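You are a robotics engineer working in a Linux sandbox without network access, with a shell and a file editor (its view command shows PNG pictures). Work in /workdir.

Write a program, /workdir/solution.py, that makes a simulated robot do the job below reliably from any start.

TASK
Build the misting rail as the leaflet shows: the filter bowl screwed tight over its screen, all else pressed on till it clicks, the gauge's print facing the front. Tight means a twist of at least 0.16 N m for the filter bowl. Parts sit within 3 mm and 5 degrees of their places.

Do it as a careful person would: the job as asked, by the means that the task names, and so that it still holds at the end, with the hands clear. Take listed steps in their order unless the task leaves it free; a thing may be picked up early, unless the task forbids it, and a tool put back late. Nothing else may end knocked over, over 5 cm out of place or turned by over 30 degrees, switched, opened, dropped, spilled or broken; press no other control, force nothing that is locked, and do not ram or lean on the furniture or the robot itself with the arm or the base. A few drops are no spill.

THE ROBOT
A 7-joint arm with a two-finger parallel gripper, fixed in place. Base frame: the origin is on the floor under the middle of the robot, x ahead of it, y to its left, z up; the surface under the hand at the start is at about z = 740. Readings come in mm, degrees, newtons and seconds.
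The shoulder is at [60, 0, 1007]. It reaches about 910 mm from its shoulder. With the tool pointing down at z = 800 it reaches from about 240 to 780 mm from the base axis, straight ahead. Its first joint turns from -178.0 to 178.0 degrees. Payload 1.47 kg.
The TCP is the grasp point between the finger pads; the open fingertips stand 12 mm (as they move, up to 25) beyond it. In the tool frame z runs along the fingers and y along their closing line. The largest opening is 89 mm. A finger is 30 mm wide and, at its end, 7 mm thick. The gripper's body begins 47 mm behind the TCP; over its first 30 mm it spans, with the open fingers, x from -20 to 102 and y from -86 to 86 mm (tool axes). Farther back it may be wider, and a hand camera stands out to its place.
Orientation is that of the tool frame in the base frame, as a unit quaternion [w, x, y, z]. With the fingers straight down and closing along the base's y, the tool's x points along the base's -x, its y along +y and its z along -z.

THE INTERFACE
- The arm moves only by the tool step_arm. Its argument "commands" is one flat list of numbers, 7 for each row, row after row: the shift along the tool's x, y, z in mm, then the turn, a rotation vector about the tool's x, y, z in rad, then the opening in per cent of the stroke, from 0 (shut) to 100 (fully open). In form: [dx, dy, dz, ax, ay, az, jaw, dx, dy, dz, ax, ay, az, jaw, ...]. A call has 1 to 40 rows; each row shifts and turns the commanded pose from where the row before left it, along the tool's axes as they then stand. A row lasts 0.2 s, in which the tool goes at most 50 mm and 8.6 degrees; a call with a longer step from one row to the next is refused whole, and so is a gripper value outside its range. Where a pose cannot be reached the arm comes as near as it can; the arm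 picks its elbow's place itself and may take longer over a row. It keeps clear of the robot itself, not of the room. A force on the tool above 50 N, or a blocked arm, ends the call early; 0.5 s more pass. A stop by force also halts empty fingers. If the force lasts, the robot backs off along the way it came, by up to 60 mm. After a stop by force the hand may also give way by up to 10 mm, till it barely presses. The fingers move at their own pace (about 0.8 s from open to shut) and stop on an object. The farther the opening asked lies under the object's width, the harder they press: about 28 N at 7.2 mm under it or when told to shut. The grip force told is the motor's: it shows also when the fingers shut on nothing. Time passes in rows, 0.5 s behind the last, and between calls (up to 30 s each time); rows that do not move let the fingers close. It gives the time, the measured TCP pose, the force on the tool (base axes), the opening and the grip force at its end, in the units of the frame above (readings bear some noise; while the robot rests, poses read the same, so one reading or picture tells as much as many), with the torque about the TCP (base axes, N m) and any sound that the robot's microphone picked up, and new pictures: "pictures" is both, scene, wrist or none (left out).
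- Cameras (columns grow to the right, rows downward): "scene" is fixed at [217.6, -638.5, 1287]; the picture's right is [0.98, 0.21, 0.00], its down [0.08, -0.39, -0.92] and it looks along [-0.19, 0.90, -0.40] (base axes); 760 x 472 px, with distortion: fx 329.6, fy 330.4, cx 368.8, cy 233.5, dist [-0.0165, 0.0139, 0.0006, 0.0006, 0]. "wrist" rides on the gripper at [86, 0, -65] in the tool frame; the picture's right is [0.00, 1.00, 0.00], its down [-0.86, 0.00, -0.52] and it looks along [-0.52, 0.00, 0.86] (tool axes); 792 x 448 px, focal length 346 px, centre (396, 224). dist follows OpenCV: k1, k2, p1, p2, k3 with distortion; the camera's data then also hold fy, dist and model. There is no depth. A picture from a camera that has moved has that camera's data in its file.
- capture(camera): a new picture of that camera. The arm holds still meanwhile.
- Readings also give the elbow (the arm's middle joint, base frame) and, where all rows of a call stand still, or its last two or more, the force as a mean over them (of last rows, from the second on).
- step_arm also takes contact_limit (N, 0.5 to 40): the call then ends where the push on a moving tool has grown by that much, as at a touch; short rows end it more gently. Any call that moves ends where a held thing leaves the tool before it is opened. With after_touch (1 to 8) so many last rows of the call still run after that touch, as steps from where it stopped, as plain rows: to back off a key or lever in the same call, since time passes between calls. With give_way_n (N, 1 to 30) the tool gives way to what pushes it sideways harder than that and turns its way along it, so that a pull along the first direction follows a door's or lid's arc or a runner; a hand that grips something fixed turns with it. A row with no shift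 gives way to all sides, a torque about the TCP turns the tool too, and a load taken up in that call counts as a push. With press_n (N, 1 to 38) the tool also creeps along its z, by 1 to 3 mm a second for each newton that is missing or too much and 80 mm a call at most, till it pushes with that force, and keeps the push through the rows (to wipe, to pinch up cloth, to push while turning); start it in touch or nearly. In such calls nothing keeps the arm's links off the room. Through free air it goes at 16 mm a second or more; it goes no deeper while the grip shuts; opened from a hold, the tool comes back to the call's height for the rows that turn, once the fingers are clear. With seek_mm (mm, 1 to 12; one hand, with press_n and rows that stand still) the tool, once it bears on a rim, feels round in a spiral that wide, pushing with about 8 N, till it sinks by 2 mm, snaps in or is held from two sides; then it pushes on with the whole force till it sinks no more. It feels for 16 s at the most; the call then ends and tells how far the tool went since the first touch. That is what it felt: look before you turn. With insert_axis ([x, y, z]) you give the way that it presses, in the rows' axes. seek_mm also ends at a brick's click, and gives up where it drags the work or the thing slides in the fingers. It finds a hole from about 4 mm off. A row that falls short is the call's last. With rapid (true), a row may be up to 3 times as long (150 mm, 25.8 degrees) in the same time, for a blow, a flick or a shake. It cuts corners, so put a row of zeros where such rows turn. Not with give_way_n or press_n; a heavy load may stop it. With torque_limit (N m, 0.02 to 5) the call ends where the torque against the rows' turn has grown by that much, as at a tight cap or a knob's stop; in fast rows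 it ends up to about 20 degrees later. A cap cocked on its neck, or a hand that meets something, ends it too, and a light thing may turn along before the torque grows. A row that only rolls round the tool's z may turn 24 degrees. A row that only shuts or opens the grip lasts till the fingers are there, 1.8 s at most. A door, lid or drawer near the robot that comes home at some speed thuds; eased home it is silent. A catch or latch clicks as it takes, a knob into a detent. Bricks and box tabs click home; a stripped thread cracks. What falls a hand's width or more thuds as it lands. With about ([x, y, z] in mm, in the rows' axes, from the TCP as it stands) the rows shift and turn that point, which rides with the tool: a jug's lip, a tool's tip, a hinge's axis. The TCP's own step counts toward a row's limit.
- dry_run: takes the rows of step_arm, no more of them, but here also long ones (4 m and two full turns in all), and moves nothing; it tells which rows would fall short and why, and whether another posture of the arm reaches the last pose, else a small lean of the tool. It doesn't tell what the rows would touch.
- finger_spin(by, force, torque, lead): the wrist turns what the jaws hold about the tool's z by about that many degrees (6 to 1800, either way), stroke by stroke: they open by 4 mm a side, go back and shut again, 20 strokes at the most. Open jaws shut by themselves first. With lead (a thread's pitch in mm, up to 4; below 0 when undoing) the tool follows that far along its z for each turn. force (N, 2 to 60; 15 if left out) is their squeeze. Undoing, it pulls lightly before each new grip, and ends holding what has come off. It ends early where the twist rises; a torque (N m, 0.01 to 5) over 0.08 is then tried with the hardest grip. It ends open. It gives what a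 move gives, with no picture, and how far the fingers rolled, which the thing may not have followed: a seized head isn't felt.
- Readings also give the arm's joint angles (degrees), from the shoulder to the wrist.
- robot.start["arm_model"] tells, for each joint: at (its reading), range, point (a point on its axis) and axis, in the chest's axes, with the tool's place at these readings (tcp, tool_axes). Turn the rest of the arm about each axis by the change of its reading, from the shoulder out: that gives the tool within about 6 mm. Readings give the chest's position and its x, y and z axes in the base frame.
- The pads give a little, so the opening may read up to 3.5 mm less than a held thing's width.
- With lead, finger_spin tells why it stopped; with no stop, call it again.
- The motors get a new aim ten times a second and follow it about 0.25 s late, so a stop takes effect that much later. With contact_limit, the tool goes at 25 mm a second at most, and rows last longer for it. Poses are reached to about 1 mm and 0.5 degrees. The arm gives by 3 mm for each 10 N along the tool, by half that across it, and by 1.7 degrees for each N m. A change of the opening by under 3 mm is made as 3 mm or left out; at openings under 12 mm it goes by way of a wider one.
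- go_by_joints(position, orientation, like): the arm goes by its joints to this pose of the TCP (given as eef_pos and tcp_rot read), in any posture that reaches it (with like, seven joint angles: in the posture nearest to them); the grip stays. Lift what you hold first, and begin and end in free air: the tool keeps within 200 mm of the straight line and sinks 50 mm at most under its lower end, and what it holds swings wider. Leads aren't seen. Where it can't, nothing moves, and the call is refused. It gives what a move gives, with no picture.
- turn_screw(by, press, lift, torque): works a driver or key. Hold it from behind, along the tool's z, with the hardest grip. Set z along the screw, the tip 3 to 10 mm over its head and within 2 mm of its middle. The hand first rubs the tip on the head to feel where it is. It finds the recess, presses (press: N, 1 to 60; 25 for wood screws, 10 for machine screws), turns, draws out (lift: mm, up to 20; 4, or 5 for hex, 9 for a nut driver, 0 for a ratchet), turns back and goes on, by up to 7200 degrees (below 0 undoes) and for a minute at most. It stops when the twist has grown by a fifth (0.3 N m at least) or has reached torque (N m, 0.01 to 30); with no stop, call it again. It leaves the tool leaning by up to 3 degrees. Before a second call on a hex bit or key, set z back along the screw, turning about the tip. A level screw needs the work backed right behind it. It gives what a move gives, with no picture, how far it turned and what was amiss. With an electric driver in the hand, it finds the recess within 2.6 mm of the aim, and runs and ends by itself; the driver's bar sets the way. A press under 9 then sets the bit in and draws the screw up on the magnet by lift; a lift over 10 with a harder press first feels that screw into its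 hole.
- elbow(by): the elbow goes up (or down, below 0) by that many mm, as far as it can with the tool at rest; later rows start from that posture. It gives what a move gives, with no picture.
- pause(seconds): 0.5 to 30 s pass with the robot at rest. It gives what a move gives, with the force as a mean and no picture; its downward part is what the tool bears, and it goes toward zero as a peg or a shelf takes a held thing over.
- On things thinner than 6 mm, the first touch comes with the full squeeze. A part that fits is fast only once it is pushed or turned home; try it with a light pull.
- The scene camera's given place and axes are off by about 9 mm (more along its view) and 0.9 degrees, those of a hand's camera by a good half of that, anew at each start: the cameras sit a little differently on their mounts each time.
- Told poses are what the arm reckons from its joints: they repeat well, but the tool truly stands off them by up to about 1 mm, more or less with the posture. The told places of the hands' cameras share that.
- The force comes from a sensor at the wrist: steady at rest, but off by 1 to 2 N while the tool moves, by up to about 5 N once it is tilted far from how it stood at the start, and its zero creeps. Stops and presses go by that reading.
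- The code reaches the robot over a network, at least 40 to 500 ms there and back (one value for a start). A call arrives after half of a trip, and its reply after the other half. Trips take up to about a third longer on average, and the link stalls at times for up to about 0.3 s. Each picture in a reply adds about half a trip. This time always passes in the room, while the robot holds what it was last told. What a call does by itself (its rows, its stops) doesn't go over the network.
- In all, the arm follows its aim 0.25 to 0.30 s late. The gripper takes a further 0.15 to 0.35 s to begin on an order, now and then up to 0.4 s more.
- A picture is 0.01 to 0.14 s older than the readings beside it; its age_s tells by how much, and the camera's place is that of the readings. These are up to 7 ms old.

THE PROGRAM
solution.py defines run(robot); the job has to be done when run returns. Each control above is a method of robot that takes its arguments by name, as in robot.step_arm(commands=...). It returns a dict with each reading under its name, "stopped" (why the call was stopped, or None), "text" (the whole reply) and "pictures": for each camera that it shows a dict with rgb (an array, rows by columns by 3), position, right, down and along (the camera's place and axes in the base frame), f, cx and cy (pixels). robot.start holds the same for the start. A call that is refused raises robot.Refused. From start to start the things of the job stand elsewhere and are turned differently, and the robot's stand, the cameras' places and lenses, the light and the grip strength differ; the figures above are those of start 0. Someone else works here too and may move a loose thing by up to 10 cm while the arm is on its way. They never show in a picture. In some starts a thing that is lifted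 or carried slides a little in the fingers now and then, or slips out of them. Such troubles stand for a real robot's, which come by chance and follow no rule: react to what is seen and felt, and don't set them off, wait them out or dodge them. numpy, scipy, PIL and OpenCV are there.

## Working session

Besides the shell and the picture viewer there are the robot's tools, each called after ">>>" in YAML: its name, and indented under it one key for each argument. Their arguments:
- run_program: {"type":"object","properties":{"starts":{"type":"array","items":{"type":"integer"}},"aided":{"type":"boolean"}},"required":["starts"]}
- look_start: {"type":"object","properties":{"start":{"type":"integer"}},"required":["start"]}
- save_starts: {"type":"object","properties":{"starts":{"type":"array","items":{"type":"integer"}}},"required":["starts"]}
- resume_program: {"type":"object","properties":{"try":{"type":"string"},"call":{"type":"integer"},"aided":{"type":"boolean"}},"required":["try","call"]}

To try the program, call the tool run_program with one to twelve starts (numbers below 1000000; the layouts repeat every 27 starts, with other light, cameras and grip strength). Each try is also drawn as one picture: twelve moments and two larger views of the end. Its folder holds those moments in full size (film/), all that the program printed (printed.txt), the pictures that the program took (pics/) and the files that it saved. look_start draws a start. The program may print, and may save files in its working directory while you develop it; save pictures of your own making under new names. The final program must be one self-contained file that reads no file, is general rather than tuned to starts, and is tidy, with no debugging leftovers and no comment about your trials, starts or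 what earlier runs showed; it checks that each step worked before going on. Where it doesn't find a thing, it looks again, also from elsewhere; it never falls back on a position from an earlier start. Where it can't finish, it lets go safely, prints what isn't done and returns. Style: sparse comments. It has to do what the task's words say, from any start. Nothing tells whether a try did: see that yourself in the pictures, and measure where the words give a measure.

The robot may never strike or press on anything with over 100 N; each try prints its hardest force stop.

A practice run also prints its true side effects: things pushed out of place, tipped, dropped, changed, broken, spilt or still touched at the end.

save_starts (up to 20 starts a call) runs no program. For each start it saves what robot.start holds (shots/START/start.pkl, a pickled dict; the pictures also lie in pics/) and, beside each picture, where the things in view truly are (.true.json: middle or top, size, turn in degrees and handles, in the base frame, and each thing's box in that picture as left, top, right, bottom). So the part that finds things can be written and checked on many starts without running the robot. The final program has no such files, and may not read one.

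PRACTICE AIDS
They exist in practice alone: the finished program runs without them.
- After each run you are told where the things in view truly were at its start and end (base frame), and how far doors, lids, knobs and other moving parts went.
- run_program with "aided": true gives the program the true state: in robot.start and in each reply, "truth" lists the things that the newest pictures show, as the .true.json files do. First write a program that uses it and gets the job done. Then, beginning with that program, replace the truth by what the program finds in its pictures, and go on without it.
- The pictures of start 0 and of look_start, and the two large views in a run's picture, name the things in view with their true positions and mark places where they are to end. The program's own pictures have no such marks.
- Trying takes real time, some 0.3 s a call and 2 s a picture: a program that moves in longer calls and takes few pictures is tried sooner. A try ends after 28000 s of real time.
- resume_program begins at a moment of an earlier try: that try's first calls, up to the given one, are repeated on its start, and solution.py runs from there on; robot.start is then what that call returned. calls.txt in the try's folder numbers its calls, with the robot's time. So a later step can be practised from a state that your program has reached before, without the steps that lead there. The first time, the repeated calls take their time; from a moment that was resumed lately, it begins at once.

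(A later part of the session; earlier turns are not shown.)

View /workdir/pics/m.png

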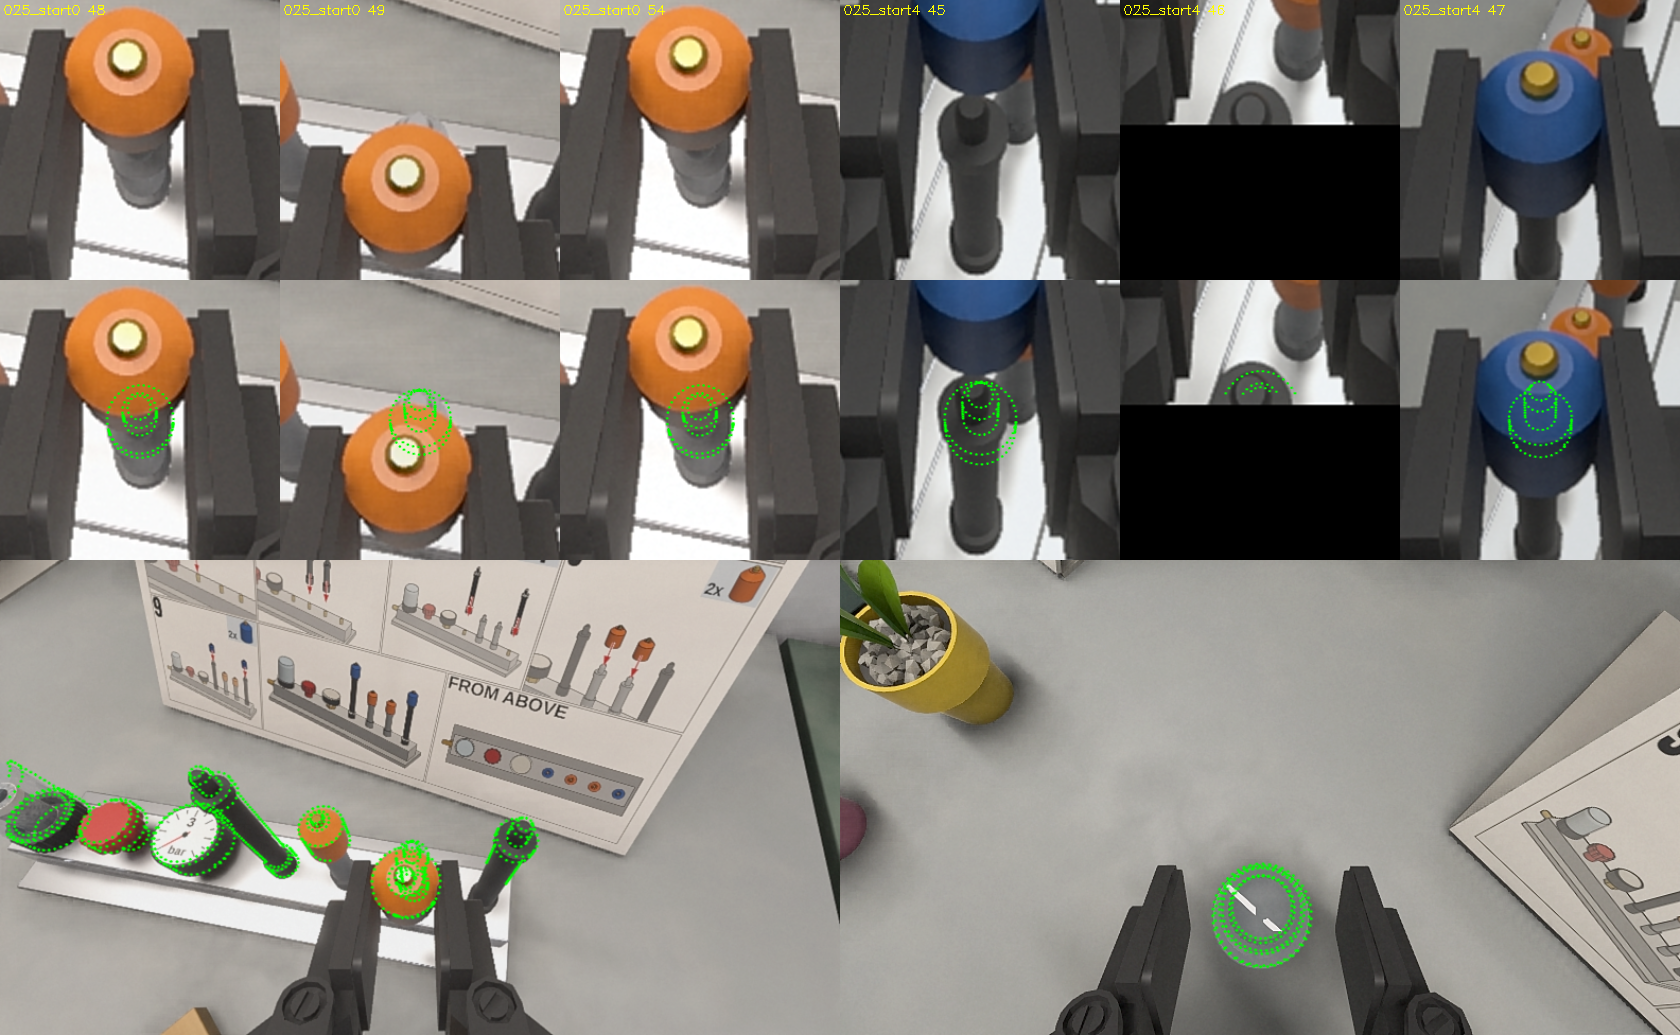

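```bash
cd /workdir; wc -l src/*.py; cat src/1_shapes.py src/2_vision.py
```

```text
  251 src/1_shapes.py
  273 src/2_vision.py
  340 src/3_finding.py
  305 src/4_arm.py
  111 src/5_grasps.py
  161 src/6_bench.py
  465 src/7_job.py
 1906 total
"""Builds the misting rail. Lengths are in mm, angles in degrees, forces in N."""
import contextlib
import functools
import itertools

import cv2
import numpy as np
from scipy import ndimage
from scipy.optimize import least_squares
from scipy.spatial import ConvexHull
from scipy.spatial.transform import Rotation

BENCH = 740.0
RAIL_TOP = 776.0
PEG_FOOT = 755.0
UP = np.array([0.0, 0.0, 1.0])

# Along the manifold: the filter head, then the six spigots.
STATIONS = (-135.1, -80.0, -25.0, 25.0, 67.0, 109.0, 151.0)


class Trouble(Exception):
    """A step did not work out; place is where a part that went missing was last."""

    def __init__(self, message, place=None):
        super().__init__(message)
        self.place = place


def norm(v):
    return np.linalg.norm(v, axis=-1)


def unit(v):
    return v / np.maximum(norm(v), 1e-9)[..., None]


def heading(angle):
    a = np.radians(angle)
    return np.stack([np.cos(a), np.sin(a), 0.0 * a], -1)


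def bearing(v):
    return np.degrees(np.arctan2(v[..., 1], v[..., 0]))


def wrap(angle):
    return (angle + 180.0) % 360.0 - 180.0


def turn(vector):
    return Rotation.from_rotvec(vector, degrees=True).as_matrix()


def turn_between(a, b):
    """The rotation vector from frame a to frame b, in a's axes."""
    return Rotation.from_matrix(a.T @ b).as_rotvec(degrees=True)


def frame(axis):
    """A frame with the given z axis; its x is as near to level as can be."""
    x = np.cross(UP, axis) if abs(axis[2]) < 0.99 else np.cross([0.0, 1.0, 0.0], axis)
    return np.column_stack([unit(x), np.cross(axis, unit(x)), axis])


class Shape:
    """A solid of revolution: rows of radius, height and the colour up to the next row."""

    def __init__(self, rows, bulk, grip=None, clear_from=np.inf, bore=0.0, open_ended=False):
        self.profile = np.array([row[:2] for row in rows], float)
        self.colours = [row[2] for row in rows[:-1]]
        self.bulk = bulk
        self.grip = grip
        self.clear_from = clear_from
        self.bore = bore
        self.radius, self.length = self.profile.max(0)
        self.rims = [row for row in self.profile[int(open_ended):] if row[0] > 0]
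        self.rims += [(bore, clear_from)] if bore else []

    def seen(self, points, eye):
        """Which points the solid itself does not hide from the eye."""
        steps = np.geomspace(0.5, 1.5 * max(self.length, 2 * self.radius), 18)
        ray = points[:, None] + unit(eye - points)[:, None] * steps[:, None]
        heights = self.profile[:, 1] + 1e-6 * np.arange(len(self.profile))
        wall = np.interp(ray[..., 2], heights, self.profile[:, 0], 0, 0)
        out = norm(ray[..., :2])
        return ~((out < wall - 0.12) & (out >= self.bore) & (ray[..., 2] < self.clear_from)).any(1)

    def outline(self, eye, spacing):
        """Points and tangents of the rims and silhouettes that show from the eye."""
        points, tangents = [], []
        for r, z in self.rims:
            angles = np.linspace(0, 360, int(6.3 * r / spacing) + 4, endpoint=False)
            points.append(r * heading(angles) + z * UP)
            tangents.append(heading(angles + 90))
        for (r0, z0), (r1, z1) in zip(self.profile, self.profile[1:]):
            if z1 - z0 < 2:
                continue
            graze = (r0 + (r1 - r0) / (z1 - z0) * (eye[2] - z0)) / max(norm(eye[:2]), 1e-6)
            if abs(graze) >= 1:
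                continue
            share = np.linspace(0.08, 0.92, int((z1 - z0) / spacing) + 2)[:, None]
            for side in (-1, 1):
                out = heading(bearing(eye) + side * np.degrees(np.arccos(graze)))
                edge = out * (r1 - r0) + (z1 - z0) * UP
                points.append(out * r0 + z0 * UP + share * edge)
                tangents.append(np.tile(unit(edge), (len(share), 1)))
        points, tangents = np.vstack(points), np.vstack(tangents)
        shown = self.seen(points, eye)
        return points[shown], tangents[shown]

    def patches(self, eye):
        """For each colour, surface points that face the eye and the area that each shows."""
        found = {}
        out = heading(np.arange(0.0, 360.0, 30.0))
        for (r0, z0), (r1, z1), colour in zip(self.profile, self.profile[1:], self.colours):
            if colour is None:
                continue
            for share in (0.3, 0.7):
                r = r0 + share * (r1 - r0)
                points = r * out + (z0 + share * (z1 - z0)) * UP
                area = r * ((out * (z1 - z0) - (r1 - r0) * UP) * unit(eye - points)).sum(1)
                found.setdefault(colour, []).append(np.column_stack([points, area]))
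        for colour, rows in found.items():
            rows = np.vstack(rows)
            rows = rows[rows[:, 3] > 0]
            rows = rows[self.seen(rows[:, :3], eye)]
            if len(rows):
                yield colour, rows[:, :3], rows[:, 3]


def riser_shape(length, colour):
    rows = [(0, 0, 'dark'), (4.3, 0, colour), (8.45, 0, colour), (8.45, 13, None), (6.4, 13, colour),
            (6.4, length - 6.3, None), (7.9, length - 6.3, colour), (7.9, length, colour),
            (3.85, length, colour), (3.85, length + 9, None), (2.6, length + 12, None), (0, length + 12)]
    return Shape(rows, [(8.5, 0, length), (4, length, length + 12)], grip=(15.8, length - 6.3, length))


def riser_tip_shape(colour):
    rows = [(6.4, 0, colour), (6.4, 10, None), (7.9, 10, colour), (7.9, 16.3, colour), (3.85, 16.3, colour),
            (3.85, 25.3, None), (2.6, 28.3, None), (0, 28.3)]
    return Shape(rows, [(8, 0, 28.3)], open_ended=True)


def nozzle_shape(colour):
    rows = [(0, 0, None), (4.3, 0, colour), (10, 0, colour), (10, 19, colour), (4.8, 24, None),
            (2.7, 24, None), (2.7, 27, None), (0, 27)]
    return Shape(rows, [(10, 0, 21), (5, 21, 27)], grip=(20, 0, 19))


# bulk: cylinders (radius, from, to) that enclose it; grip: the width and the stretch to hold.
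SHAPES = {
    'filter screen': Shape(
        [(0, 0, 'dark'), (5.5, 0, 'light'), (9.6, 0, 'grey'), (9.6, 34, 'light'), (5.5, 34, 'dark'), (0, 34)],
        [(9.6, 0, 34)], grip=(19.2, 0, 34)),
    'filter bowl': Shape(
        [(0, 0, None), (14.8, 0, 'dark'), (19.3, 0, 'dark'), (19.3, 14, None), (18, 14, 'glass'),
         (18, 48, None), (16.5, 53.5, None), (0, 54)],
        [(19.3, 0, 54)], grip=(38, 0, 49), clear_from=14, bore=14.8),
    'valve wheel': Shape(
        [(0, 0, 'dark'), (4.3, 0, 'red'), (8.8, 0, 'red'), (8.8, 14.5, 'red'), (16.3, 14.5, 'red'),
         (16.3, 23, 'red'), (14.2, 26, 'red'), (0, 26)],
        [(9, 0, 14.5), (16.5, 14.5, 26)], grip=(32.5, 14.5, 23.5)),
    'pressure gauge': Shape(
        [(0, 0, 'dark'), (4.3, 0, 'brass'), (10.2, 0, 'brass'), (10.2, 13.6, 'dark'), (20, 13.6, 'dark'),
         (20, 28.7, None), (17.9, 30, 'light'), (0, 30)],
        [(11, 0, 13.6), (20, 13.6, 30)], grip=(40, 13.6, 28.7)),
    'short riser': riser_shape(55, 'grey'),
    'long riser': riser_shape(95, 'dark'),
    'short riser tip': riser_tip_shape('grey'),
    'long riser tip': riser_tip_shape('dark'),
    'orange nozzle': nozzle_shape('orange'),
    'blue nozzle': nozzle_shape('blue'),
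    'filter head': Shape(
        [(14.2, 0, 'dark'), (14.2, 7.8, 'dark'), (4.85, 7.8, 'dark'), (4.85, 17.7, None), (3, 21, None), (0, 21)],
        [(14.2, 0, 8), (5, 8, 21)]),
    'spigot': Shape(
        [(3.85, 0, 'brass'), (3.85, 9, 'brass'), (2.57, 12, 'brass'), (0, 12)], [(4, 0, 12)]),
}


class Part:
    """A round part; foot is the middle of its lower end and rot's z its axis."""

    def __init__(self, kind, foot, rot):
        self.kind, self.foot, self.rot = kind, np.array(foot, float), rot
        self.shape = SHAPES[kind]

    @property
    def axis(self):
        return self.rot[:, 2]

    @property
    def middle(self):
        return self.foot + self.axis * self.shape.length / 2

    def carried(self, pos, rot):
        """This part, given in the frame (pos, rot), in that frame's parent."""
        return Part(self.kind, pos + rot @ self.foot, rot @ self.rot)

    def within(self, pos, rot):
        return Part(self.kind, (self.foot - pos) @ rot, rot.T @ self.rot)

    def nudged(self, shift, spin=(0.0, 0.0, 0.0)):
        rot = turn(spin) @ self.rot
        return Part(self.kind, self.middle + shift - rot[:, 2] * self.shape.length / 2, rot)

    def distance(self, points):
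        offset = points - self.foot
        z = offset @ self.axis
        out = np.sqrt(np.maximum((offset * offset).sum(-1) - z * z, 0))
        return np.min([np.maximum(out - r, np.maximum(low - z, z - high))
                       for r, low, high in self.shape.bulk], 0)


class Block:
    """A box, given by two corners in the frame (origin, rot)."""

    def __init__(self, origin, rot, low, high):
        self.origin, self.rot = origin, rot
        self.low, self.high = np.array(low, float), np.array(high, float)

    def distance(self, points):
        local = (points - self.origin) @ self.rot
        beyond = np.maximum(self.low - local, local - self.high)
        return norm(np.maximum(beyond, 0)) + np.minimum(beyond.max(-1), 0)

    def corners(self):
        return self.origin + np.array(list(itertools.product(*zip(self.low, self.high)))) @ self.rot.T


class Rail:
    """The manifold; its front is at -y when the filter head is at -x."""

    def __init__(self, x, y, yaw):
        self.pose = np.array([x, y, yaw])
        self.origin, self.rot = np.array([x, y, RAIL_TOP]), turn(yaw * UP)
        self.stations = [Part('spigot' if i else 'filter head', self.origin + s * self.rot[:, 0], self.rot)
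                         for i, s in enumerate(STATIONS)]
        self.plate = Block(self.origin, self.rot, (-167, -40, -36), (177, 40, -30))
        self.body = Block(self.origin, self.rot, (-159, -21, -36), (169, 21, 0))
        self.inlet = Block(self.origin, self.rot, (-183, -9, -26), (-160, 9, -6))
        self.solids = [self.plate, self.body, self.inlet] + self.stations


def resting(kind, spot, axis, floor=BENCH):
    """The part at rest with its middle over the spot."""
    shape = SHAPES[kind]
    low = min(z * axis[2] - r * norm(axis[:2]) for r, z in shape.profile)
    foot = np.array([*(spot[:2] - axis[:2] * shape.length / 2), floor - low])
    return Part(kind, foot, frame(axis))


# Colours as log brightness, log red/green and log blue/green against the bench: mean, spread.
COLOURS = {
    'red': ((-0.4, 0.88, -0.04), (0.7, 0.42, 0.2)),
    'orange': ((-0.3, 0.6, -0.66), (0.7, 0.2, 0.3)),
    'blue': ((-0.4, -0.41, 0.52), (0.7, 0.26, 0.24)),
    'brass': ((-0.3, 0.17, -0.55), (1.2, 0.22, 0.42)),
    'nozzle tip': ((-0.9, 0.22, -0.8), (1.2, 0.17, 0.45)),
    'wood': ((-0.15, 0.28, -0.45), (0.6, 0.13, 0.2)),
    'dark': ((-1.05, 0.0, 0.0), (0.55, 0.25, 0.25)),
    'light': ((0.3, 0.0, 0.0), (0.33, 0.15, 0.15)),
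    'grey': ((-0.55, 0.0, 0.0), (0.4, 0.17, 0.17)),
    'glass': ((-0.15, -0.02, 0.04), (0.45, 0.12, 0.12)),
}


def fingertip(opening):
    """How far the fingertips stand beyond the TCP."""
    return np.sqrt(54.7 ** 2 - (opening / 2 - 9.4) ** 2) - 30.04


def quaternion_frame(q):
    return Rotation.from_quat(np.roll(q, -1)).as_matrix()


class Camera:
    """What is learnt of the wrist camera: its mounting error and how the bench looks in it."""

    def __init__(self):
        self.mount = np.zeros(6)
        self.bench = np.full(3, 128.0)

    def balance(self, views):
        pixels = np.vstack([v.rgb[:290:4, ::4].reshape(-1, 3) for v in views]) + 8.0
        logs = np.log(pixels)
        centre = np.median(logs, 0)
        for _ in range(8):
            off = logs - centre
            near = (np.abs(off.mean(1)) < 0.3) & (np.ptp(off, axis=1) < 0.08)
            centre = np.median(logs[near], 0) if near.any() else centre
        self.bench = np.exp(centre)


class View:
    """One picture of the wrist camera."""

    def __init__(self, reply, camera):
        picture = reply['pictures']['wrist']
        self.camera, self.rgb = camera, picture['rgb']
        self.told_pos = np.array(picture['position'], float)
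        u, _, vt = np.linalg.svd(np.column_stack([picture['right'], picture['down'], picture['along']]))
        self.told_rot = u @ vt
        self.focal, self.centre = picture['f'], np.array([picture['cx'], picture['cy']]) - 0.5
        self.tool_pos, self.tool_rot = np.array(reply['eef_pos'], float), quaternion_frame(reply['tcp_rot'])
        self.opening = reply['gripper_width']
        self.size = np.array(self.rgb.shape[1::-1])
        self.maps = {}

    def pose(self, mount=None):
        mount = self.camera.mount if mount is None else mount
        return self.told_pos + self.told_rot @ mount[:3], self.told_rot @ turn(mount[3:])

    def project(self, points, mount=None):
        pos, rot = self.pose(mount)
        local = (points - pos) @ rot
        return self.focal * local[..., :2] / np.maximum(local[..., 2:], 1.0) + self.centre

    def rays(self, pixels):
        flat = (pixels - self.centre) / self.focal
        return np.concatenate([flat, np.ones_like(flat[..., :1])], -1) @ self.pose()[1].T

    def scale(self, point):
        """Pixels for each mm at the point."""
        pos, rot = self.pose()
        return self.focal / max((point - pos) @ rot[:, 2], 1.0)

    def shows(self, points, margin=6):
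        """Which points are in the picture and not behind a finger."""
        pixels = self.project(points)
        shown = ((pixels > margin) & (pixels < self.size - margin)).all(-1)
        eye = (self.pose()[0] - self.tool_pos) @ self.tool_rot
        local = (points - self.tool_pos) @ self.tool_rot
        tip = fingertip(self.opening)
        for x in (17, 8, 0, -8, -17):
            share = (eye[0] - x) / np.maximum(eye[0] - local[..., 0], 1e-3)
            y, z = np.abs(eye[1] + share * (local[..., 1] - eye[1])), eye[2] + share * (local[..., 2] - eye[2])
            beside = y - self.opening / 2
            shown &= ~((share < 1) & (z < tip + 3) & (beside > -1.5) & (beside < 11 + 0.45 * (tip - z))
                       & (np.abs(local[..., 1]) > self.opening / 2 + 2.5))
        return shown

    def map(self, name):
        if name not in self.maps:
            self.maps[name] = self.make_map(name).astype(np.float16)
        return self.maps[name]

    def make_map(self, name):
        rgb, bench = self.rgb.astype(np.float32), np.float32(self.camera.bench)
        if name == 'smooth':
            return cv2.GaussianBlur(np.sqrt((rgb + 4) / bench) * 190, (0, 0), 0.7)
        if name == 'tone':
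            ratio = (cv2.GaussianBlur(rgb, (0, 0), 0.6) + 8) / bench
            red, green, blue = np.log(ratio).transpose(2, 0, 1)
            return np.dstack([np.log(ratio.mean(2)), red - green, blue - green])
        if name == 'edge':
            # Edge strength from 0 to 1, as a vector at twice the edge normal's angle.
            dx, dy = (cv2.Sobel(np.float32(self.map('smooth')), -1, *d) / 8 for d in ((1, 0), (0, 1)))
            double = np.dstack([(dx * dx - dy * dy).sum(2), 2 * (dx * dy).sum(2)])
            power = norm(double)[..., None]
            return double / (power + 1e-6) * np.sqrt(power) / (np.sqrt(power) + 7)
        if name == 'thing':
            return cv2.morphologyEx(np.uint8(self.map('odd') > 0.3), cv2.MORPH_CLOSE, np.ones((9, 9)))
        tone = np.float32(self.map('tone'))
        if name == 'plain':
            return norm(tone / np.float32([0.45, 0.1, 0.1])) < 1
        if name == 'speck':
            yellow = cv2.GaussianBlur(tone[..., 1] - tone[..., 2], (0, 0), 1)
            speck = cv2.morphologyEx(yellow, cv2.MORPH_TOPHAT, np.ones((15, 15)))
            return cv2.dilate(np.clip(speck * 5 - 0.2, 0, 1), np.ones((7, 7)))
        # The rest go by the tone against that of the wider surroundings.
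        small = np.uint8(np.clip(cv2.resize(tone, None, fx=0.25, fy=0.25) * 70 + 160, 0, 255))
        contrast = tone - (np.float32(cv2.resize(cv2.medianBlur(small, 31), tuple(self.size))) - 159.5) / 70
        if name == 'tinted':
            return norm(contrast[..., 1:]) > 0.2
        return np.clip(norm(contrast / np.float32([0.6, 0.4, 0.4])) * 1.2 - 0.2, 0, 1)

    def pick(self, image, pixels):
        at = np.clip(np.rint(pixels), 0, self.size - 1).astype(int)
        return np.float32(image[at[..., 1], at[..., 0]])

    def sample(self, name, pixels):
        """A map's values at the pixels, or how like a colour they are."""
        if name not in COLOURS:
            return self.pick(self.map(name), pixels)
        mean, spread = np.float32(COLOURS[name])
        off = (self.sample('tone', pixels) - mean) / spread
        if name in ('dark', 'light'):
            off[..., 0] *= off[..., 0] * mean[0] < 0
        return 1 / (1 + (off * off).sum(-1) ** 2 / 2)

    def interpolate(self, name, grid):
        """A map's values at a grid of places between the pixels."""
        left, top = np.clip(grid.min((0, 1)) - 3, 0, self.size - 2).astype(int)
        right, bottom = np.clip(grid.max((0, 1)) + 4, 2, self.size).astype(int)
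        patch, at = np.float32(self.map(name)[top:bottom, left:right]), np.float32(grid - [left, top])
        return cv2.remap(patch, at[..., 0], at[..., 1], cv2.INTER_CUBIC, borderMode=cv2.BORDER_REPLICATE)

    def normals(self, points, tangents):
        pixels = self.project(points)
        along = unit(self.project(points + 0.1 * tangents) - pixels)
        return pixels, along[:, ::-1] * [-1, 1]

    def edge_offsets(self, pixels, normals, reach):
        """How far along each normal the likeliest edge lies, and its strength."""
        steps = np.arange(-reach - 1, reach + 1.01, 0.25)
        lines = self.interpolate('smooth', pixels[:, None] + normals[:, None] * steps[:, None])
        slope, steps = norm(lines[:, 4:] - lines[:, :-4]), steps[2:-2]
        peak = (slope[:, 1:-1] >= slope[:, :-2]) & (slope[:, 1:-1] > slope[:, 2:])
        merit = np.minimum(slope[:, 1:-1], 25) * peak * np.exp(-(steps[1:-1] / reach) ** 2)
        best, rows = merit.argmax(1) + 1, np.arange(len(pixels))
        a, b, c = (slope[rows, best + k] for k in (-1, 0, 1))
        offsets = steps[best] + 0.125 * np.clip((a - c) / np.minimum(a - 2 * b + c, -1e-6), -1, 1)
        return offsets, b * (merit.max(1) > 0)


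def unhidden(view, points, screens):
    shown = view.shows(points)
    if screens and len(points):
        eye = view.pose()[0]
        ray = points[:, None] + unit(eye - points)[:, None] * np.arange(4.0, min(norm(eye - points[0]), 220), 6)[:, None]
        for solid in screens:
            shown &= (solid.distance(ray) > 0.5).all(1)
    return shown


def outline(view, part, screens=(), pixels_apart=3.0):
    """The part's edges that the view shows, in the part's frame, and their share of all."""
    eye = (view.pose()[0] - part.foot) @ part.rot
    spacing = max(pixels_apart / view.scale(part.middle), part.shape.radius / 8)
    points, tangents = part.shape.outline(eye, spacing)
    shown = unhidden(view, part.foot + points @ part.rot.T, screens)
    return points[shown], tangents[shown], shown.mean()


def match(view, part, reach=0.0, screens=()):
    """How well the part fits the picture (0 to 1) at the best shift within reach, and that shift."""
    points, tangents, share = outline(view, part, screens)
    if share < 0.45 or len(points) < 8:
        return None, np.zeros(2)
    pixels, normals = view.normals(part.foot + points @ part.rot.T, tangents @ part.rot.T)
    double = np.column_stack([normals[:, 0] ** 2 - normals[:, 1] ** 2, 2 * normals[:, 0] * normals[:, 1]])
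    patches = []
    for colour, spots, area in part.shape.patches((view.pose()[0] - part.foot) @ part.rot):
        spots = part.foot + spots @ part.rot.T
        shown = unhidden(view, spots, screens)
        if shown.any():
            weight = area[shown] / np.sqrt(area[shown].sum())
            patches.append((colour, view.project(spots[shown]), weight))
    total = sum(weight.sum() for _, _, weight in patches) + 1e-6

    # Every side of the part has to find its edges.
    sides = np.maximum((pixels - pixels.mean(0)) @ heading(np.arange(0.0, 360.0, 60.0))[:, :2].T, 0) + 1e-3
    sides /= sides.sum(0)

    # A nozzle's ends look much alike but for its brass tip.
    tip = part.foot + (part.shape.length - 1) * part.axis
    pointed = 'nozzle' in part.kind and part.axis @ unit(view.pose()[0] - tip) > -0.3

    def merit(shifts):
        edges = (view.sample('edge', pixels + shifts[:, None]) * double).sum(2)
        edges = 0.7 * edges.mean(1) + 0.3 * (edges @ sides).min(1)
        colours = sum(view.sample(c, at + shifts[:, None]) @ weight for c, at, weight in patches) / total
        brass = 0.8 + 0.4 * view.sample('nozzle tip', view.project(tip) + shifts) if pointed else 1
        return np.sqrt(np.maximum(edges, 1e-3) * np.maximum(colours, 1e-3)) * brass

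    best, reach = np.zeros(2), reach * view.scale(part.middle)
    step = max(1.0, reach / 7)
    while True:
        line = np.arange(-round(reach / step), round(reach / step) + 1) * step
        shifts = best + np.stack(np.meshgrid(line, line), -1).reshape(-1, 2)
        merits = merit(shifts)
        best = shifts[merits.argmax()]
        if step <= 1:
            return float(merits.max()), best
        reach, step = step, max(1.0, step / 3)


def slid(view, part, shift, ways=np.eye(3)[:2]):
    """The part moved by a shift in the picture; it goes along two ways, by default on its level."""
    slope = view.project(part.middle + ways) - view.project(part.middle)
    damping = (0.12 * view.scale(part.middle)) ** 2 * np.eye(2)
    return part.nudged(np.linalg.solve(slope @ slope.T + damping, slope @ shift) @ ways)


def fit(views, model, spread, reaches=(4, 3, 2, 1.5), screens=()):
    """Fits the edges of model(x) = (parts, camera mount) to the views; x is about 0 +- spread."""
    spread = np.array(spread, float)
    x = np.zeros(len(spread))
    for reach in reaches:
        parts, mount = model(x)
        varied = [model(x + step) for step in 0.01 * np.eye(len(x))]
        slopes, offsets, weights = [], [], []
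        for view, (i, part) in itertools.product(views, enumerate(parts)):
            points, tangents, _ = outline(view, part, screens, 2.0)
            if len(points) < 5:
                continue
            world = part.foot + points @ part.rot.T
            normals = view.normals(world, tangents @ part.rot.T)[1]
            pixels = view.project(world, mount)
            offset, strength = view.edge_offsets(pixels, normals, reach)
            moved = [view.project(p[i].foot + points @ p[i].rot.T, m) for p, m in varied]
            slopes.append(((np.array(moved) - pixels) * normals).sum(2).T / 0.01)
            offsets.append(offset)
            weights.append(np.clip((strength - 3) / 12, 0, 1))
        if not slopes:
            break
        slopes, offsets, weights = np.vstack(slopes), np.concatenate(offsets), np.concatenate(weights)
        prior, step = 4 / spread ** 2, np.zeros(len(x))
        for _ in range(5):
            robust = weights / (1 + ((offsets - slopes @ step) * 3 / reach) ** 2)
            step = np.linalg.solve(slopes.T @ (slopes * robust[:, None]) + np.diag(prior),
                                   slopes.T @ (robust * offsets) - prior * x)
        x += step
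    return x


def settle(views, part, screens=(), reaches=(4, 3, 2, 1.5)):
    """Refines the place and heading of a part that is at rest."""
    def model(x):
        return [part.nudged([x[0], x[1], 0.0], x[2] * UP)], None
    spin = 15 if abs(part.axis[2]) < 0.9 else 1e-3
    return model(fit(views, model, (6, 6, spin), reaches, screens))[0][0]
```

```bash
cd /workdir; cat src/3_finding.py
```

```text
# How steeply a part's axis rises when it has tipped over onto the rims of its stem and its head.
TIPPED = {'valve wheel': 27.0, 'pressure gauge': 36.0}


class Ground:
    """Views merged into maps of a level plane."""

    CELL, REACH = 3.0, 960.0

    def __init__(self, views, height, screens=()):
        line = np.arange(-self.REACH, self.REACH, self.CELL)
        self.points = np.stack([*np.meshgrid(line, line, indexing='ij'), np.full((len(line),) * 2, height)], -1)
        flat = self.points.reshape(-1, 3)
        inside = np.flatnonzero((norm(flat[:, :2]) < self.REACH) & (norm(flat[:, :2]) > 240))
        self.lookups, count = [], np.zeros(len(flat))
        for view in views:
            pixels = view.project(flat[inside])
            near = ((pixels > 0) & (pixels < view.size)).all(1) & (norm(flat[inside] - view.pose()[0]) < 800)
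            cells, pixels = inside[near], pixels[near]
            shown = view.shows(flat[cells]) & (view.pick(silhouette(view, screens), pixels) == 0)
            self.lookups.append((view, np.int32(cells[shown]), np.int16(np.rint(pixels[shown]))))
            count[cells[shown]] += 1
        self.count = count.reshape(self.points.shape[:2])

    def merged(self, name):
        total = np.zeros(self.count.size, np.float32)
        for view, cells, pixels in self.lookups:
            total[cells] += view.sample(name, pixels)
        return total.reshape(self.count.shape) / np.maximum(self.count, 1)

    def blobs(self, level, size, least, most):
        """The middles of the strongest blobs of about that size."""
        spread = size / self.CELL / 3
        response = cv2.GaussianBlur(level, (0, 0), spread) - cv2.GaussianBlur(level, (0, 0), 2.5 * spread)
        peaks = (response == ndimage.maximum_filter(response, 5)) & (response > least)
        return self.points[peaks][np.argsort(-response[peaks])[:most]]


def silhouette(view, blocks):
    mask = np.zeros(view.size[::-1], np.uint8)
    pos, rot = view.pose()
    for block in blocks:
        corners = block.corners()
        points = np.vstack([np.linspace(a, b, 6) for a, b in itertools.combinations(corners, 2)])
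        points = points[(points - pos) @ rot[:, 2] > 30]
        if len(points) > 2:
            cv2.fillConvexPoly(mask, cv2.convexHull(np.int32(view.project(points))), 1)
    return mask


def agreement(views, leaflet):
    """How well the views agree on what is printed on the leaflet's face (0 to 1)."""
    across, up = np.meshgrid(np.arange(-200.0, 200.0, 4.0), np.arange(10.0, 290.0, 4.0))
    points = leaflet.origin + np.stack([across, 0 * up, up], -1) @ leaflet.rot.T
    prints = []
    for view in views:
        grey = view.sample('smooth', view.project(points)).mean(2)
        detail = np.tanh((cv2.GaussianBlur(grey, (0, 0), 1.5) - cv2.GaussianBlur(grey, (0, 0), 5)) / 4)
        prints.append((detail * view.shows(points)).ravel())
    prints, pairs = np.array(prints), np.triu_indices(len(views), 1)
    product, power = prints @ prints.T, (prints * prints) @ (prints != 0).T
    return product[pairs].sum() / (np.sqrt(power * power.T)[pairs].sum() + 1e-6)


def find_leaflets(views):
    """The standing leaflets, from printed features that two views share."""
    sift, features, points = cv2.SIFT_create(contrastThreshold=0.02), [], [np.zeros((0, 3))]
    for view in views:
        keys, codes = sift.detectAndCompute(np.uint8(np.clip(view.map('smooth').mean(2), 0, 255)), None)
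        if len(keys) > 2:
            features.append((view.pose()[0], unit(view.rays(np.array([k.pt for k in keys]))), codes))
    for (a, rays_a, codes_a), (b, rays_b, codes_b) in itertools.combinations(features, 2):
        if not 60 < norm(a - b) < 330:
            continue
        pairs = np.array([(m.queryIdx, m.trainIdx) for m, n in cv2.BFMatcher().knnMatch(codes_a, codes_b, k=2)
                          if m.distance < 0.75 * n.distance], int).reshape(-1, 2)
        ray_a, ray_b = rays_a[pairs[:, 0]], rays_b[pairs[:, 1]]
        across = np.cross(ray_a, ray_b)
        square = (across * across).sum(1) + 1e-9
        on_a = a + ray_a * ((np.cross(b - a, ray_b) * across).sum(1) / square)[:, None]
        on_b = b + ray_b * ((np.cross(b - a, ray_a) * across).sum(1) / square)[:, None]
        points.append((on_a + on_b)[(norm(on_a - on_b) < 8) & (square > 0.02)] / 2)
    points = np.vstack(points)
    points = points[(points[:, 2] > BENCH + 10) & (points[:, 2] < BENCH + 280) & (norm(points[:, :2]) < 1250)]
    points = np.unique(np.round(points / 8), axis=0) * 8

    leaflets = []
    while len(points) > 25 and len(leaflets) < 3:
        best = (0,)
        for yaw in range(0, 360, 2):
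            rot = turn(yaw * UP) @ turn([-27.0, 0.0, 0.0])
            local = (points - BENCH * UP) @ rot
            votes, xs, ys = np.histogram2d(local[:, 0], local[:, 1], (np.arange(-1300, 1300, 20), np.arange(200, 1300, 4)))
            votes = cv2.boxFilter(votes, -1, (5, 21), normalize=False, borderType=cv2.BORDER_CONSTANT)
            i, j = np.unravel_index(votes.argmax(), votes.shape)
            if votes[i, j] > best[0]:
                best = votes[i, j], rot, local, (abs(local[:, 0] - xs[i] - 10) < 215) & (abs(local[:, 1] - ys[j] - 2) < 12)
        if best[0] < 25:
            break
        _, rot, local, on = best
        slope = np.polyfit(local[on, 0], local[on, 1], 1)[0]
        rot = turn(np.degrees(slope) / rot[2, 2] * UP) @ rot
        local = (points - BENCH * UP) @ rot
        left, right = np.percentile(local[on, 0], (0.5, 99.5))
        half = 210 + max(420 - (right - left), 0) / 2
        face = np.median(local[on, 1])
        origin = BENCH * UP + rot @ [(left + right) / 2, face, -face * rot[2, 1] / rot[2, 2]]
        leaflet = Block(origin, rot, (-half, -3, 0), (half, 12, 300))
        stand = Block(origin, turn(bearing(rot[:, 0]) * UP), (-half, 50, 0), (half, 195, 100))
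        large = np.ptp(points[on, 2]) > 70 and right - left > 150
        if large and agreement(views, leaflet) > (0.55 if leaflets else 0.3):
            leaflets.append((leaflet, stand))
        points = points[leaflet.distance(points) > 40]
    return [block for pair in leaflets for block in pair]


def find_rail(views, leaflets):
    """The manifold, roughly: a dark head with a row of brass specks."""
    ground = Ground(views, RAIL_TOP + 7, leaflets)
    yaws, along = np.arange(0.0, 360.0, 1.5), np.array(STATIONS[1:]) - STATIONS[0]
    along = np.r_[along, along - 21]
    best = (0.0,)
    for head in ground.blobs(ground.merged('odd') * ground.merged('dark'), 26, 0.03, 25):
        spots = head + heading(yaws)[:, None] * along[:, None]
        total, count = np.zeros(spots.shape[:2]), np.full(spots.shape[:2], 0.5)
        for view in views:
            shown = view.shows(spots)
            total += shown * view.sample('speck', view.project(spots))
            count += shown
        mean = total / count
        merit = np.sqrt((mean[:, :6] - mean[:, 6:]).clip(0)).mean(1) ** 2
        if merit.max() > best[0]:
            best = merit.max(), head, yaws[merit.argmax()]
    if best[0] < 0.2:
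        return None
    return Rail(*(best[1] - STATIONS[0] * heading(best[2]))[:2], best[2])


def align_rail(views, rail, marks, reach, calibrate=False):
    """Refines the manifold's pose from the parts that stand on it, and the camera's mounting if asked."""
    camera, marks = views[0].camera, [mark.within(rail.origin, rail.rot) for mark in marks]
    spread = np.array([8, 8, 3] + ([6, 6, 6, 0.8, 0.8, 0.8] if calibrate else []))
    pose, mount, x = rail.pose, camera.mount, np.zeros(len(spread))

    def model(x):
        origin, rot = np.array([*(pose[:2] + x[:2]), RAIL_TOP]), turn((pose[2] + x[2]) * UP)
        return [mark.carried(origin, rot) for mark in marks], mount + (x[3:] if calibrate else 0)

    def errors(x):
        parts, eye = model(x)
        return np.concatenate([merit * (view.project(parts[i].middle, eye) - pixel)
                               for view, i, pixel, merit in sights] + [0.3 * x / spread])

    for search in (reach, 4):
        sights = []
        for view, (i, part) in itertools.product(views, enumerate(model(0 * x)[0])):
            merit, shift = match(view, part, search)
            if merit and merit > 0.3:
                sights.append((view, i, view.project(part.middle) + shift, merit))
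        if len(sights) < len(spread) or len({sight[1] for sight in sights}) < 3:
            return None
        x = least_squares(errors, 0 * x, loss='soft_l1', f_scale=3.0).x
        x = least_squares(errors, x, loss='cauchy', f_scale=0.7).x
        pose, mount = pose + x[:3], model(x)[1]
        camera.mount = mount
    x = fit(views, model, spread, (3, 2, 1.5))
    camera.mount = model(x)[1]
    return Rail(*(pose + x[:3]))


def nearest_views(views, part, screens, count=4):
    points = np.linspace(part.foot, part.foot + part.axis * part.shape.length, 4) + 4 * UP
    ranked = sorted(views, key=lambda view: norm(view.pose()[0] - part.middle))
    return list(itertools.islice((v for v in ranked if v.shows(points, 20).all()
                                  and unhidden(v, points, screens).mean() > 0.7), count))


def rate(views, part, screens=(), slack=1.5):
    merits = [match(view, part, slack, screens)[0] for view in views]
    merits = [merit for merit in merits if merit is not None]
    return np.mean(merits) if merits else 0.0


def rests(kind, spot, unusual):
    """The ways in which a part may rest; the kit comes in the usual ones."""
    upright = [resting(kind, spot, UP)]
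    lying = [resting(kind, spot, heading(yaw)) for yaw in np.arange(0.0, 360.0, 10 if 'riser' in kind else 20)]
    if unusual:
        overturned = [resting(kind, spot, -UP)] if kind in (*TIPPED, 'filter bowl') else []
        tipped = [resting(kind, spot, turn(TIPPED[kind] * np.cross(part.axis, UP)) @ part.axis)
                  for part in lying if kind in TIPPED]
        return upright + lying + overturned + tipped
    return lying if 'nozzle' in kind else upright + lying if 'bowl' in kind else [] if 'riser' in kind else upright


def best_rest(views, poses, reach, screens):
    """The pose that fits the views best once it is shifted and refined, and its merit."""
    tries = []
    for view, pose in itertools.product(views[:2], poses):
        merit, shift = match(view, pose, reach)
        if merit and merit > 0.22:
            tries.append((merit, slid(view, pose, shift)))
    tries = [part for _, part in sorted(tries, key=lambda t: -t[0])[:12]]
    tries.sort(key=lambda part: -rate(views, part, slack=2.5))
    found = [settle(views, part, reaches=(4, 3, 2)) for part in tries[:3]]
    return max(((rate(views, part, screens), part) for part in found), key=lambda f: f[0], default=(0.0, None))


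def find_strip(ground):
    """The wooden strip with the risers' pegs."""
    wood = cv2.morphologyEx(np.uint8(ground.merged('wood') > 0.3), cv2.MORPH_CLOSE, np.ones((7, 7)))
    labels, count = ndimage.label(cv2.morphologyEx(wood, cv2.MORPH_OPEN, np.ones((3, 3))))
    strips = []
    for label in range(1, count + 1):
        cells = ground.points[labels == label, :2].astype(np.float32)
        centre, (long, wide), yaw = cv2.minAreaRect(cells)
        if wide > long:
            long, wide, yaw = wide, long, yaw + 90
        if abs(long - 182) < 22 and abs(wide - 52) < 16:
            strips.append(Block(np.array([*centre, BENCH]), turn(yaw * UP), (-92, -27, 0), (92, 27, 27)))
    return min(strips, key=lambda strip: norm(strip.origin), default=None)


def find_parts(views, kinds, centre, radius, blocks, known=(), unusual=False):
    """Candidates (merit, part) of these kinds that stand apart from what is known, best first."""
    ground = Ground(views, BENCH + 12, blocks)
    screens = [*blocks, *known]
    found = []
    strip = find_strip(ground) if any('riser' in kind for kind in kinds) else None
    if strip:
        for along, kind in itertools.product((-66, -22, 22, 66), kinds):
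            if 'riser' in kind:
                peg = resting(kind, strip.origin + along * strip.rot[:, 0], UP, PEG_FOOT)
                found.append(best_rest(nearest_views(views, peg, screens), [peg], 12, screens))
    colours = {colour: ground.merged(colour) for colour in ('red', 'orange', 'blue')}
    tinted, plain = ground.merged('tinted'), ground.merged('plain')
    for spot in ground.blobs(ground.merged('odd') * (ground.count >= min(2, len(views))), 22, 0.06, 60):
        if norm(spot - centre) > radius or any(solid.distance(spot) < 4 for solid in screens + ([strip] if strip else [])):
            continue
        away = norm(ground.points - spot)
        near, around = away < 10, (away > 30) & (away < 55) & (ground.count > 0)
        alone = around.any() and plain[around].mean() > 0.5
        for kind in kinds:
            colour = next((c for c in colours if c in SHAPES[kind].colours), None)
            likely = colours[colour][near].mean() > 0.2 if colour else alone and tinted[near].mean() < 0.5
            poses = rests(kind, spot, unusual) if likely else []
            if poses:
                nearest = nearest_views(views, poses[0], screens)
                found.append(best_rest(nearest, poses, 6 + 0.35 * SHAPES[kind].length, screens))
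    found = [(merit, part) for merit, part in found
             if part and all(solid.distance(part.middle) > 3 for solid in screens)]
    return sorted(found, key=lambda f: -f[0]), strip


class Clutter:
    """Whatever else stands about: the space, up from the bench, that no view shows to be empty."""

    CELL, REACH, LEVELS = 8.0, 1000.0, 15

    def __init__(self, views, known):
        line = np.arange(-self.REACH, self.REACH, self.CELL)
        cells = np.stack([*np.meshgrid(line, line, indexing='ij'), np.full((len(line),) * 2, BENCH)], -1)
        standing = (norm(cells[..., :2]) > 400) & (norm(cells[..., :2]) < self.REACH - 50)
        filled = np.zeros((*standing.shape, self.LEVELS + 3), bool)
        for level in range(1, self.LEVELS):
            points = cells[standing] + level * self.CELL * UP
            odd, count = np.zeros(len(points)), np.zeros(len(points))
            for view in views:
                shown = np.flatnonzero(view.shows(points) & (norm(points - view.pose()[0]) < 800))
                odd[shown] += view.sample('thing', view.project(points[shown]))
                count[shown] += 1
            solid = (odd >= 3) & (odd > 0.85 * count)
            solid[solid] = np.min([thing.distance(points[solid]) for thing in known], 0) > 16
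            filled[standing, level:level + 3] |= solid[:, None]
            standing[standing.copy()] = solid
            standing = ndimage.binary_dilation(standing, np.ones((3, 3)))
        self.field = ndimage.distance_transform_edt(~filled) * self.CELL - self.CELL / 2

    def distance(self, points):
        at = (points - [-self.REACH, -self.REACH, BENCH]) / self.CELL
        inside = np.clip(at, 0, np.array(self.field.shape) - 1)
        field = ndimage.map_coordinates(self.field, inside.reshape(-1, 3).T, order=1)
        return np.hypot(field.reshape(points.shape[:-1]).clip(0), norm(at - inside) * self.CELL)


def read_dial(views, gauge):
    """The gauge turned so that its x runs along the print, from the needle and the scale's ticks."""
    angles = np.arange(0.0, 360.0, 0.5)
    needle, ticks = np.zeros(len(angles)), np.zeros(len(angles))
    for view in views:
        def ring(radii):
            points = gauge.foot + (radii[:, None, None] * heading(angles) + 30 * UP) @ gauge.rot.T
            return view.interpolate('tone', view.project(points)).mean(0)
        needle += ring(np.arange(4.0, 11.5, 0.5))[:, 1]
        ticks -= ring(np.arange(13.8, 16.3, 0.4))[:, 0]
    needle = ndimage.gaussian_filter1d(needle - np.median(needle), 4, mode='wrap')
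    ticks = ndimage.gaussian_filter1d(ticks, 2, mode='wrap') - ndimage.gaussian_filter1d(ticks, 16, mode='wrap')
    if needle.max() < 0.03:
        raise Trouble("the gauge's print cannot be made out")
    scale = sum(np.roll(ticks, round(-2 * tick)) for tick in np.arange(-45, 226, 22.5))
    near = np.abs(wrap(angles + 225 - angles[needle.argmax()])) < 10
    return Part(gauge.kind, gauge.foot, gauge.rot @ turn(angles[near][scale[near].argmax()] * UP))


def sight(view, part, reach, screens):
    """The part near its expected place in a close view, and how well it fits there."""
    spins = (0,) if abs(part.axis[2]) > 0.9 else (0, -12, 12, -25, 25, 180, 168, 192)
    return best_rest([view], [part.nudged(0.0, spin * UP) for spin in spins], reach, screens)


def sight_held(view, held):
    """The part in the fingers, given and told in the tool frame.

    A picture tells little along the line of sight, so the part is only moved across it
    unless it has plainly slid or tipped.
    """
    part, closing = held.carried(view.tool_pos, view.tool_rot), view.tool_rot[:, 1]
    ray = unit(part.middle - view.pose()[0])
    ways = np.array([closing, np.cross(closing, ray), ray])

    def refined(start, spread):
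        def moved(x):
            return start.nudged(x[:3] @ ways, x[3] * closing)
        return moved(fit([view], lambda x: ([moved(x)], None), spread, (2.5, 2, 1.5)))

    def worth(guess):
        change = np.abs([*ways @ (guess.middle - part.middle), norm(turn_between(part.rot, guess.rot))])
        return rate([view], guess) - change @ [0.02, 0.005, 0.008, 0.25 / part.shape.length]

    def shifted(start, reach):
        return slid(view, start, match(view, start, reach)[1], ways[:2])

    steady = refined(shifted(part, 2), (1, 1, 1e-3, 1e-3))
    slips = [shifted(part.nudged(depth * ray, tip * closing), 10)
             for depth in (-4, 0, 4, 8) for tip in (-36, -24, -12, 0, 12, 24, 36)]
    slipped = max((refined(guess, (1, 1, 1, 2)) for guess in sorted(slips, key=worth)[-3:]), key=worth)
    best = slipped if worth(slipped) > worth(steady) + 0.05 else steady
    return (best if rate([view], best) > 0.33 else part).within(view.tool_pos, view.tool_rot)
```

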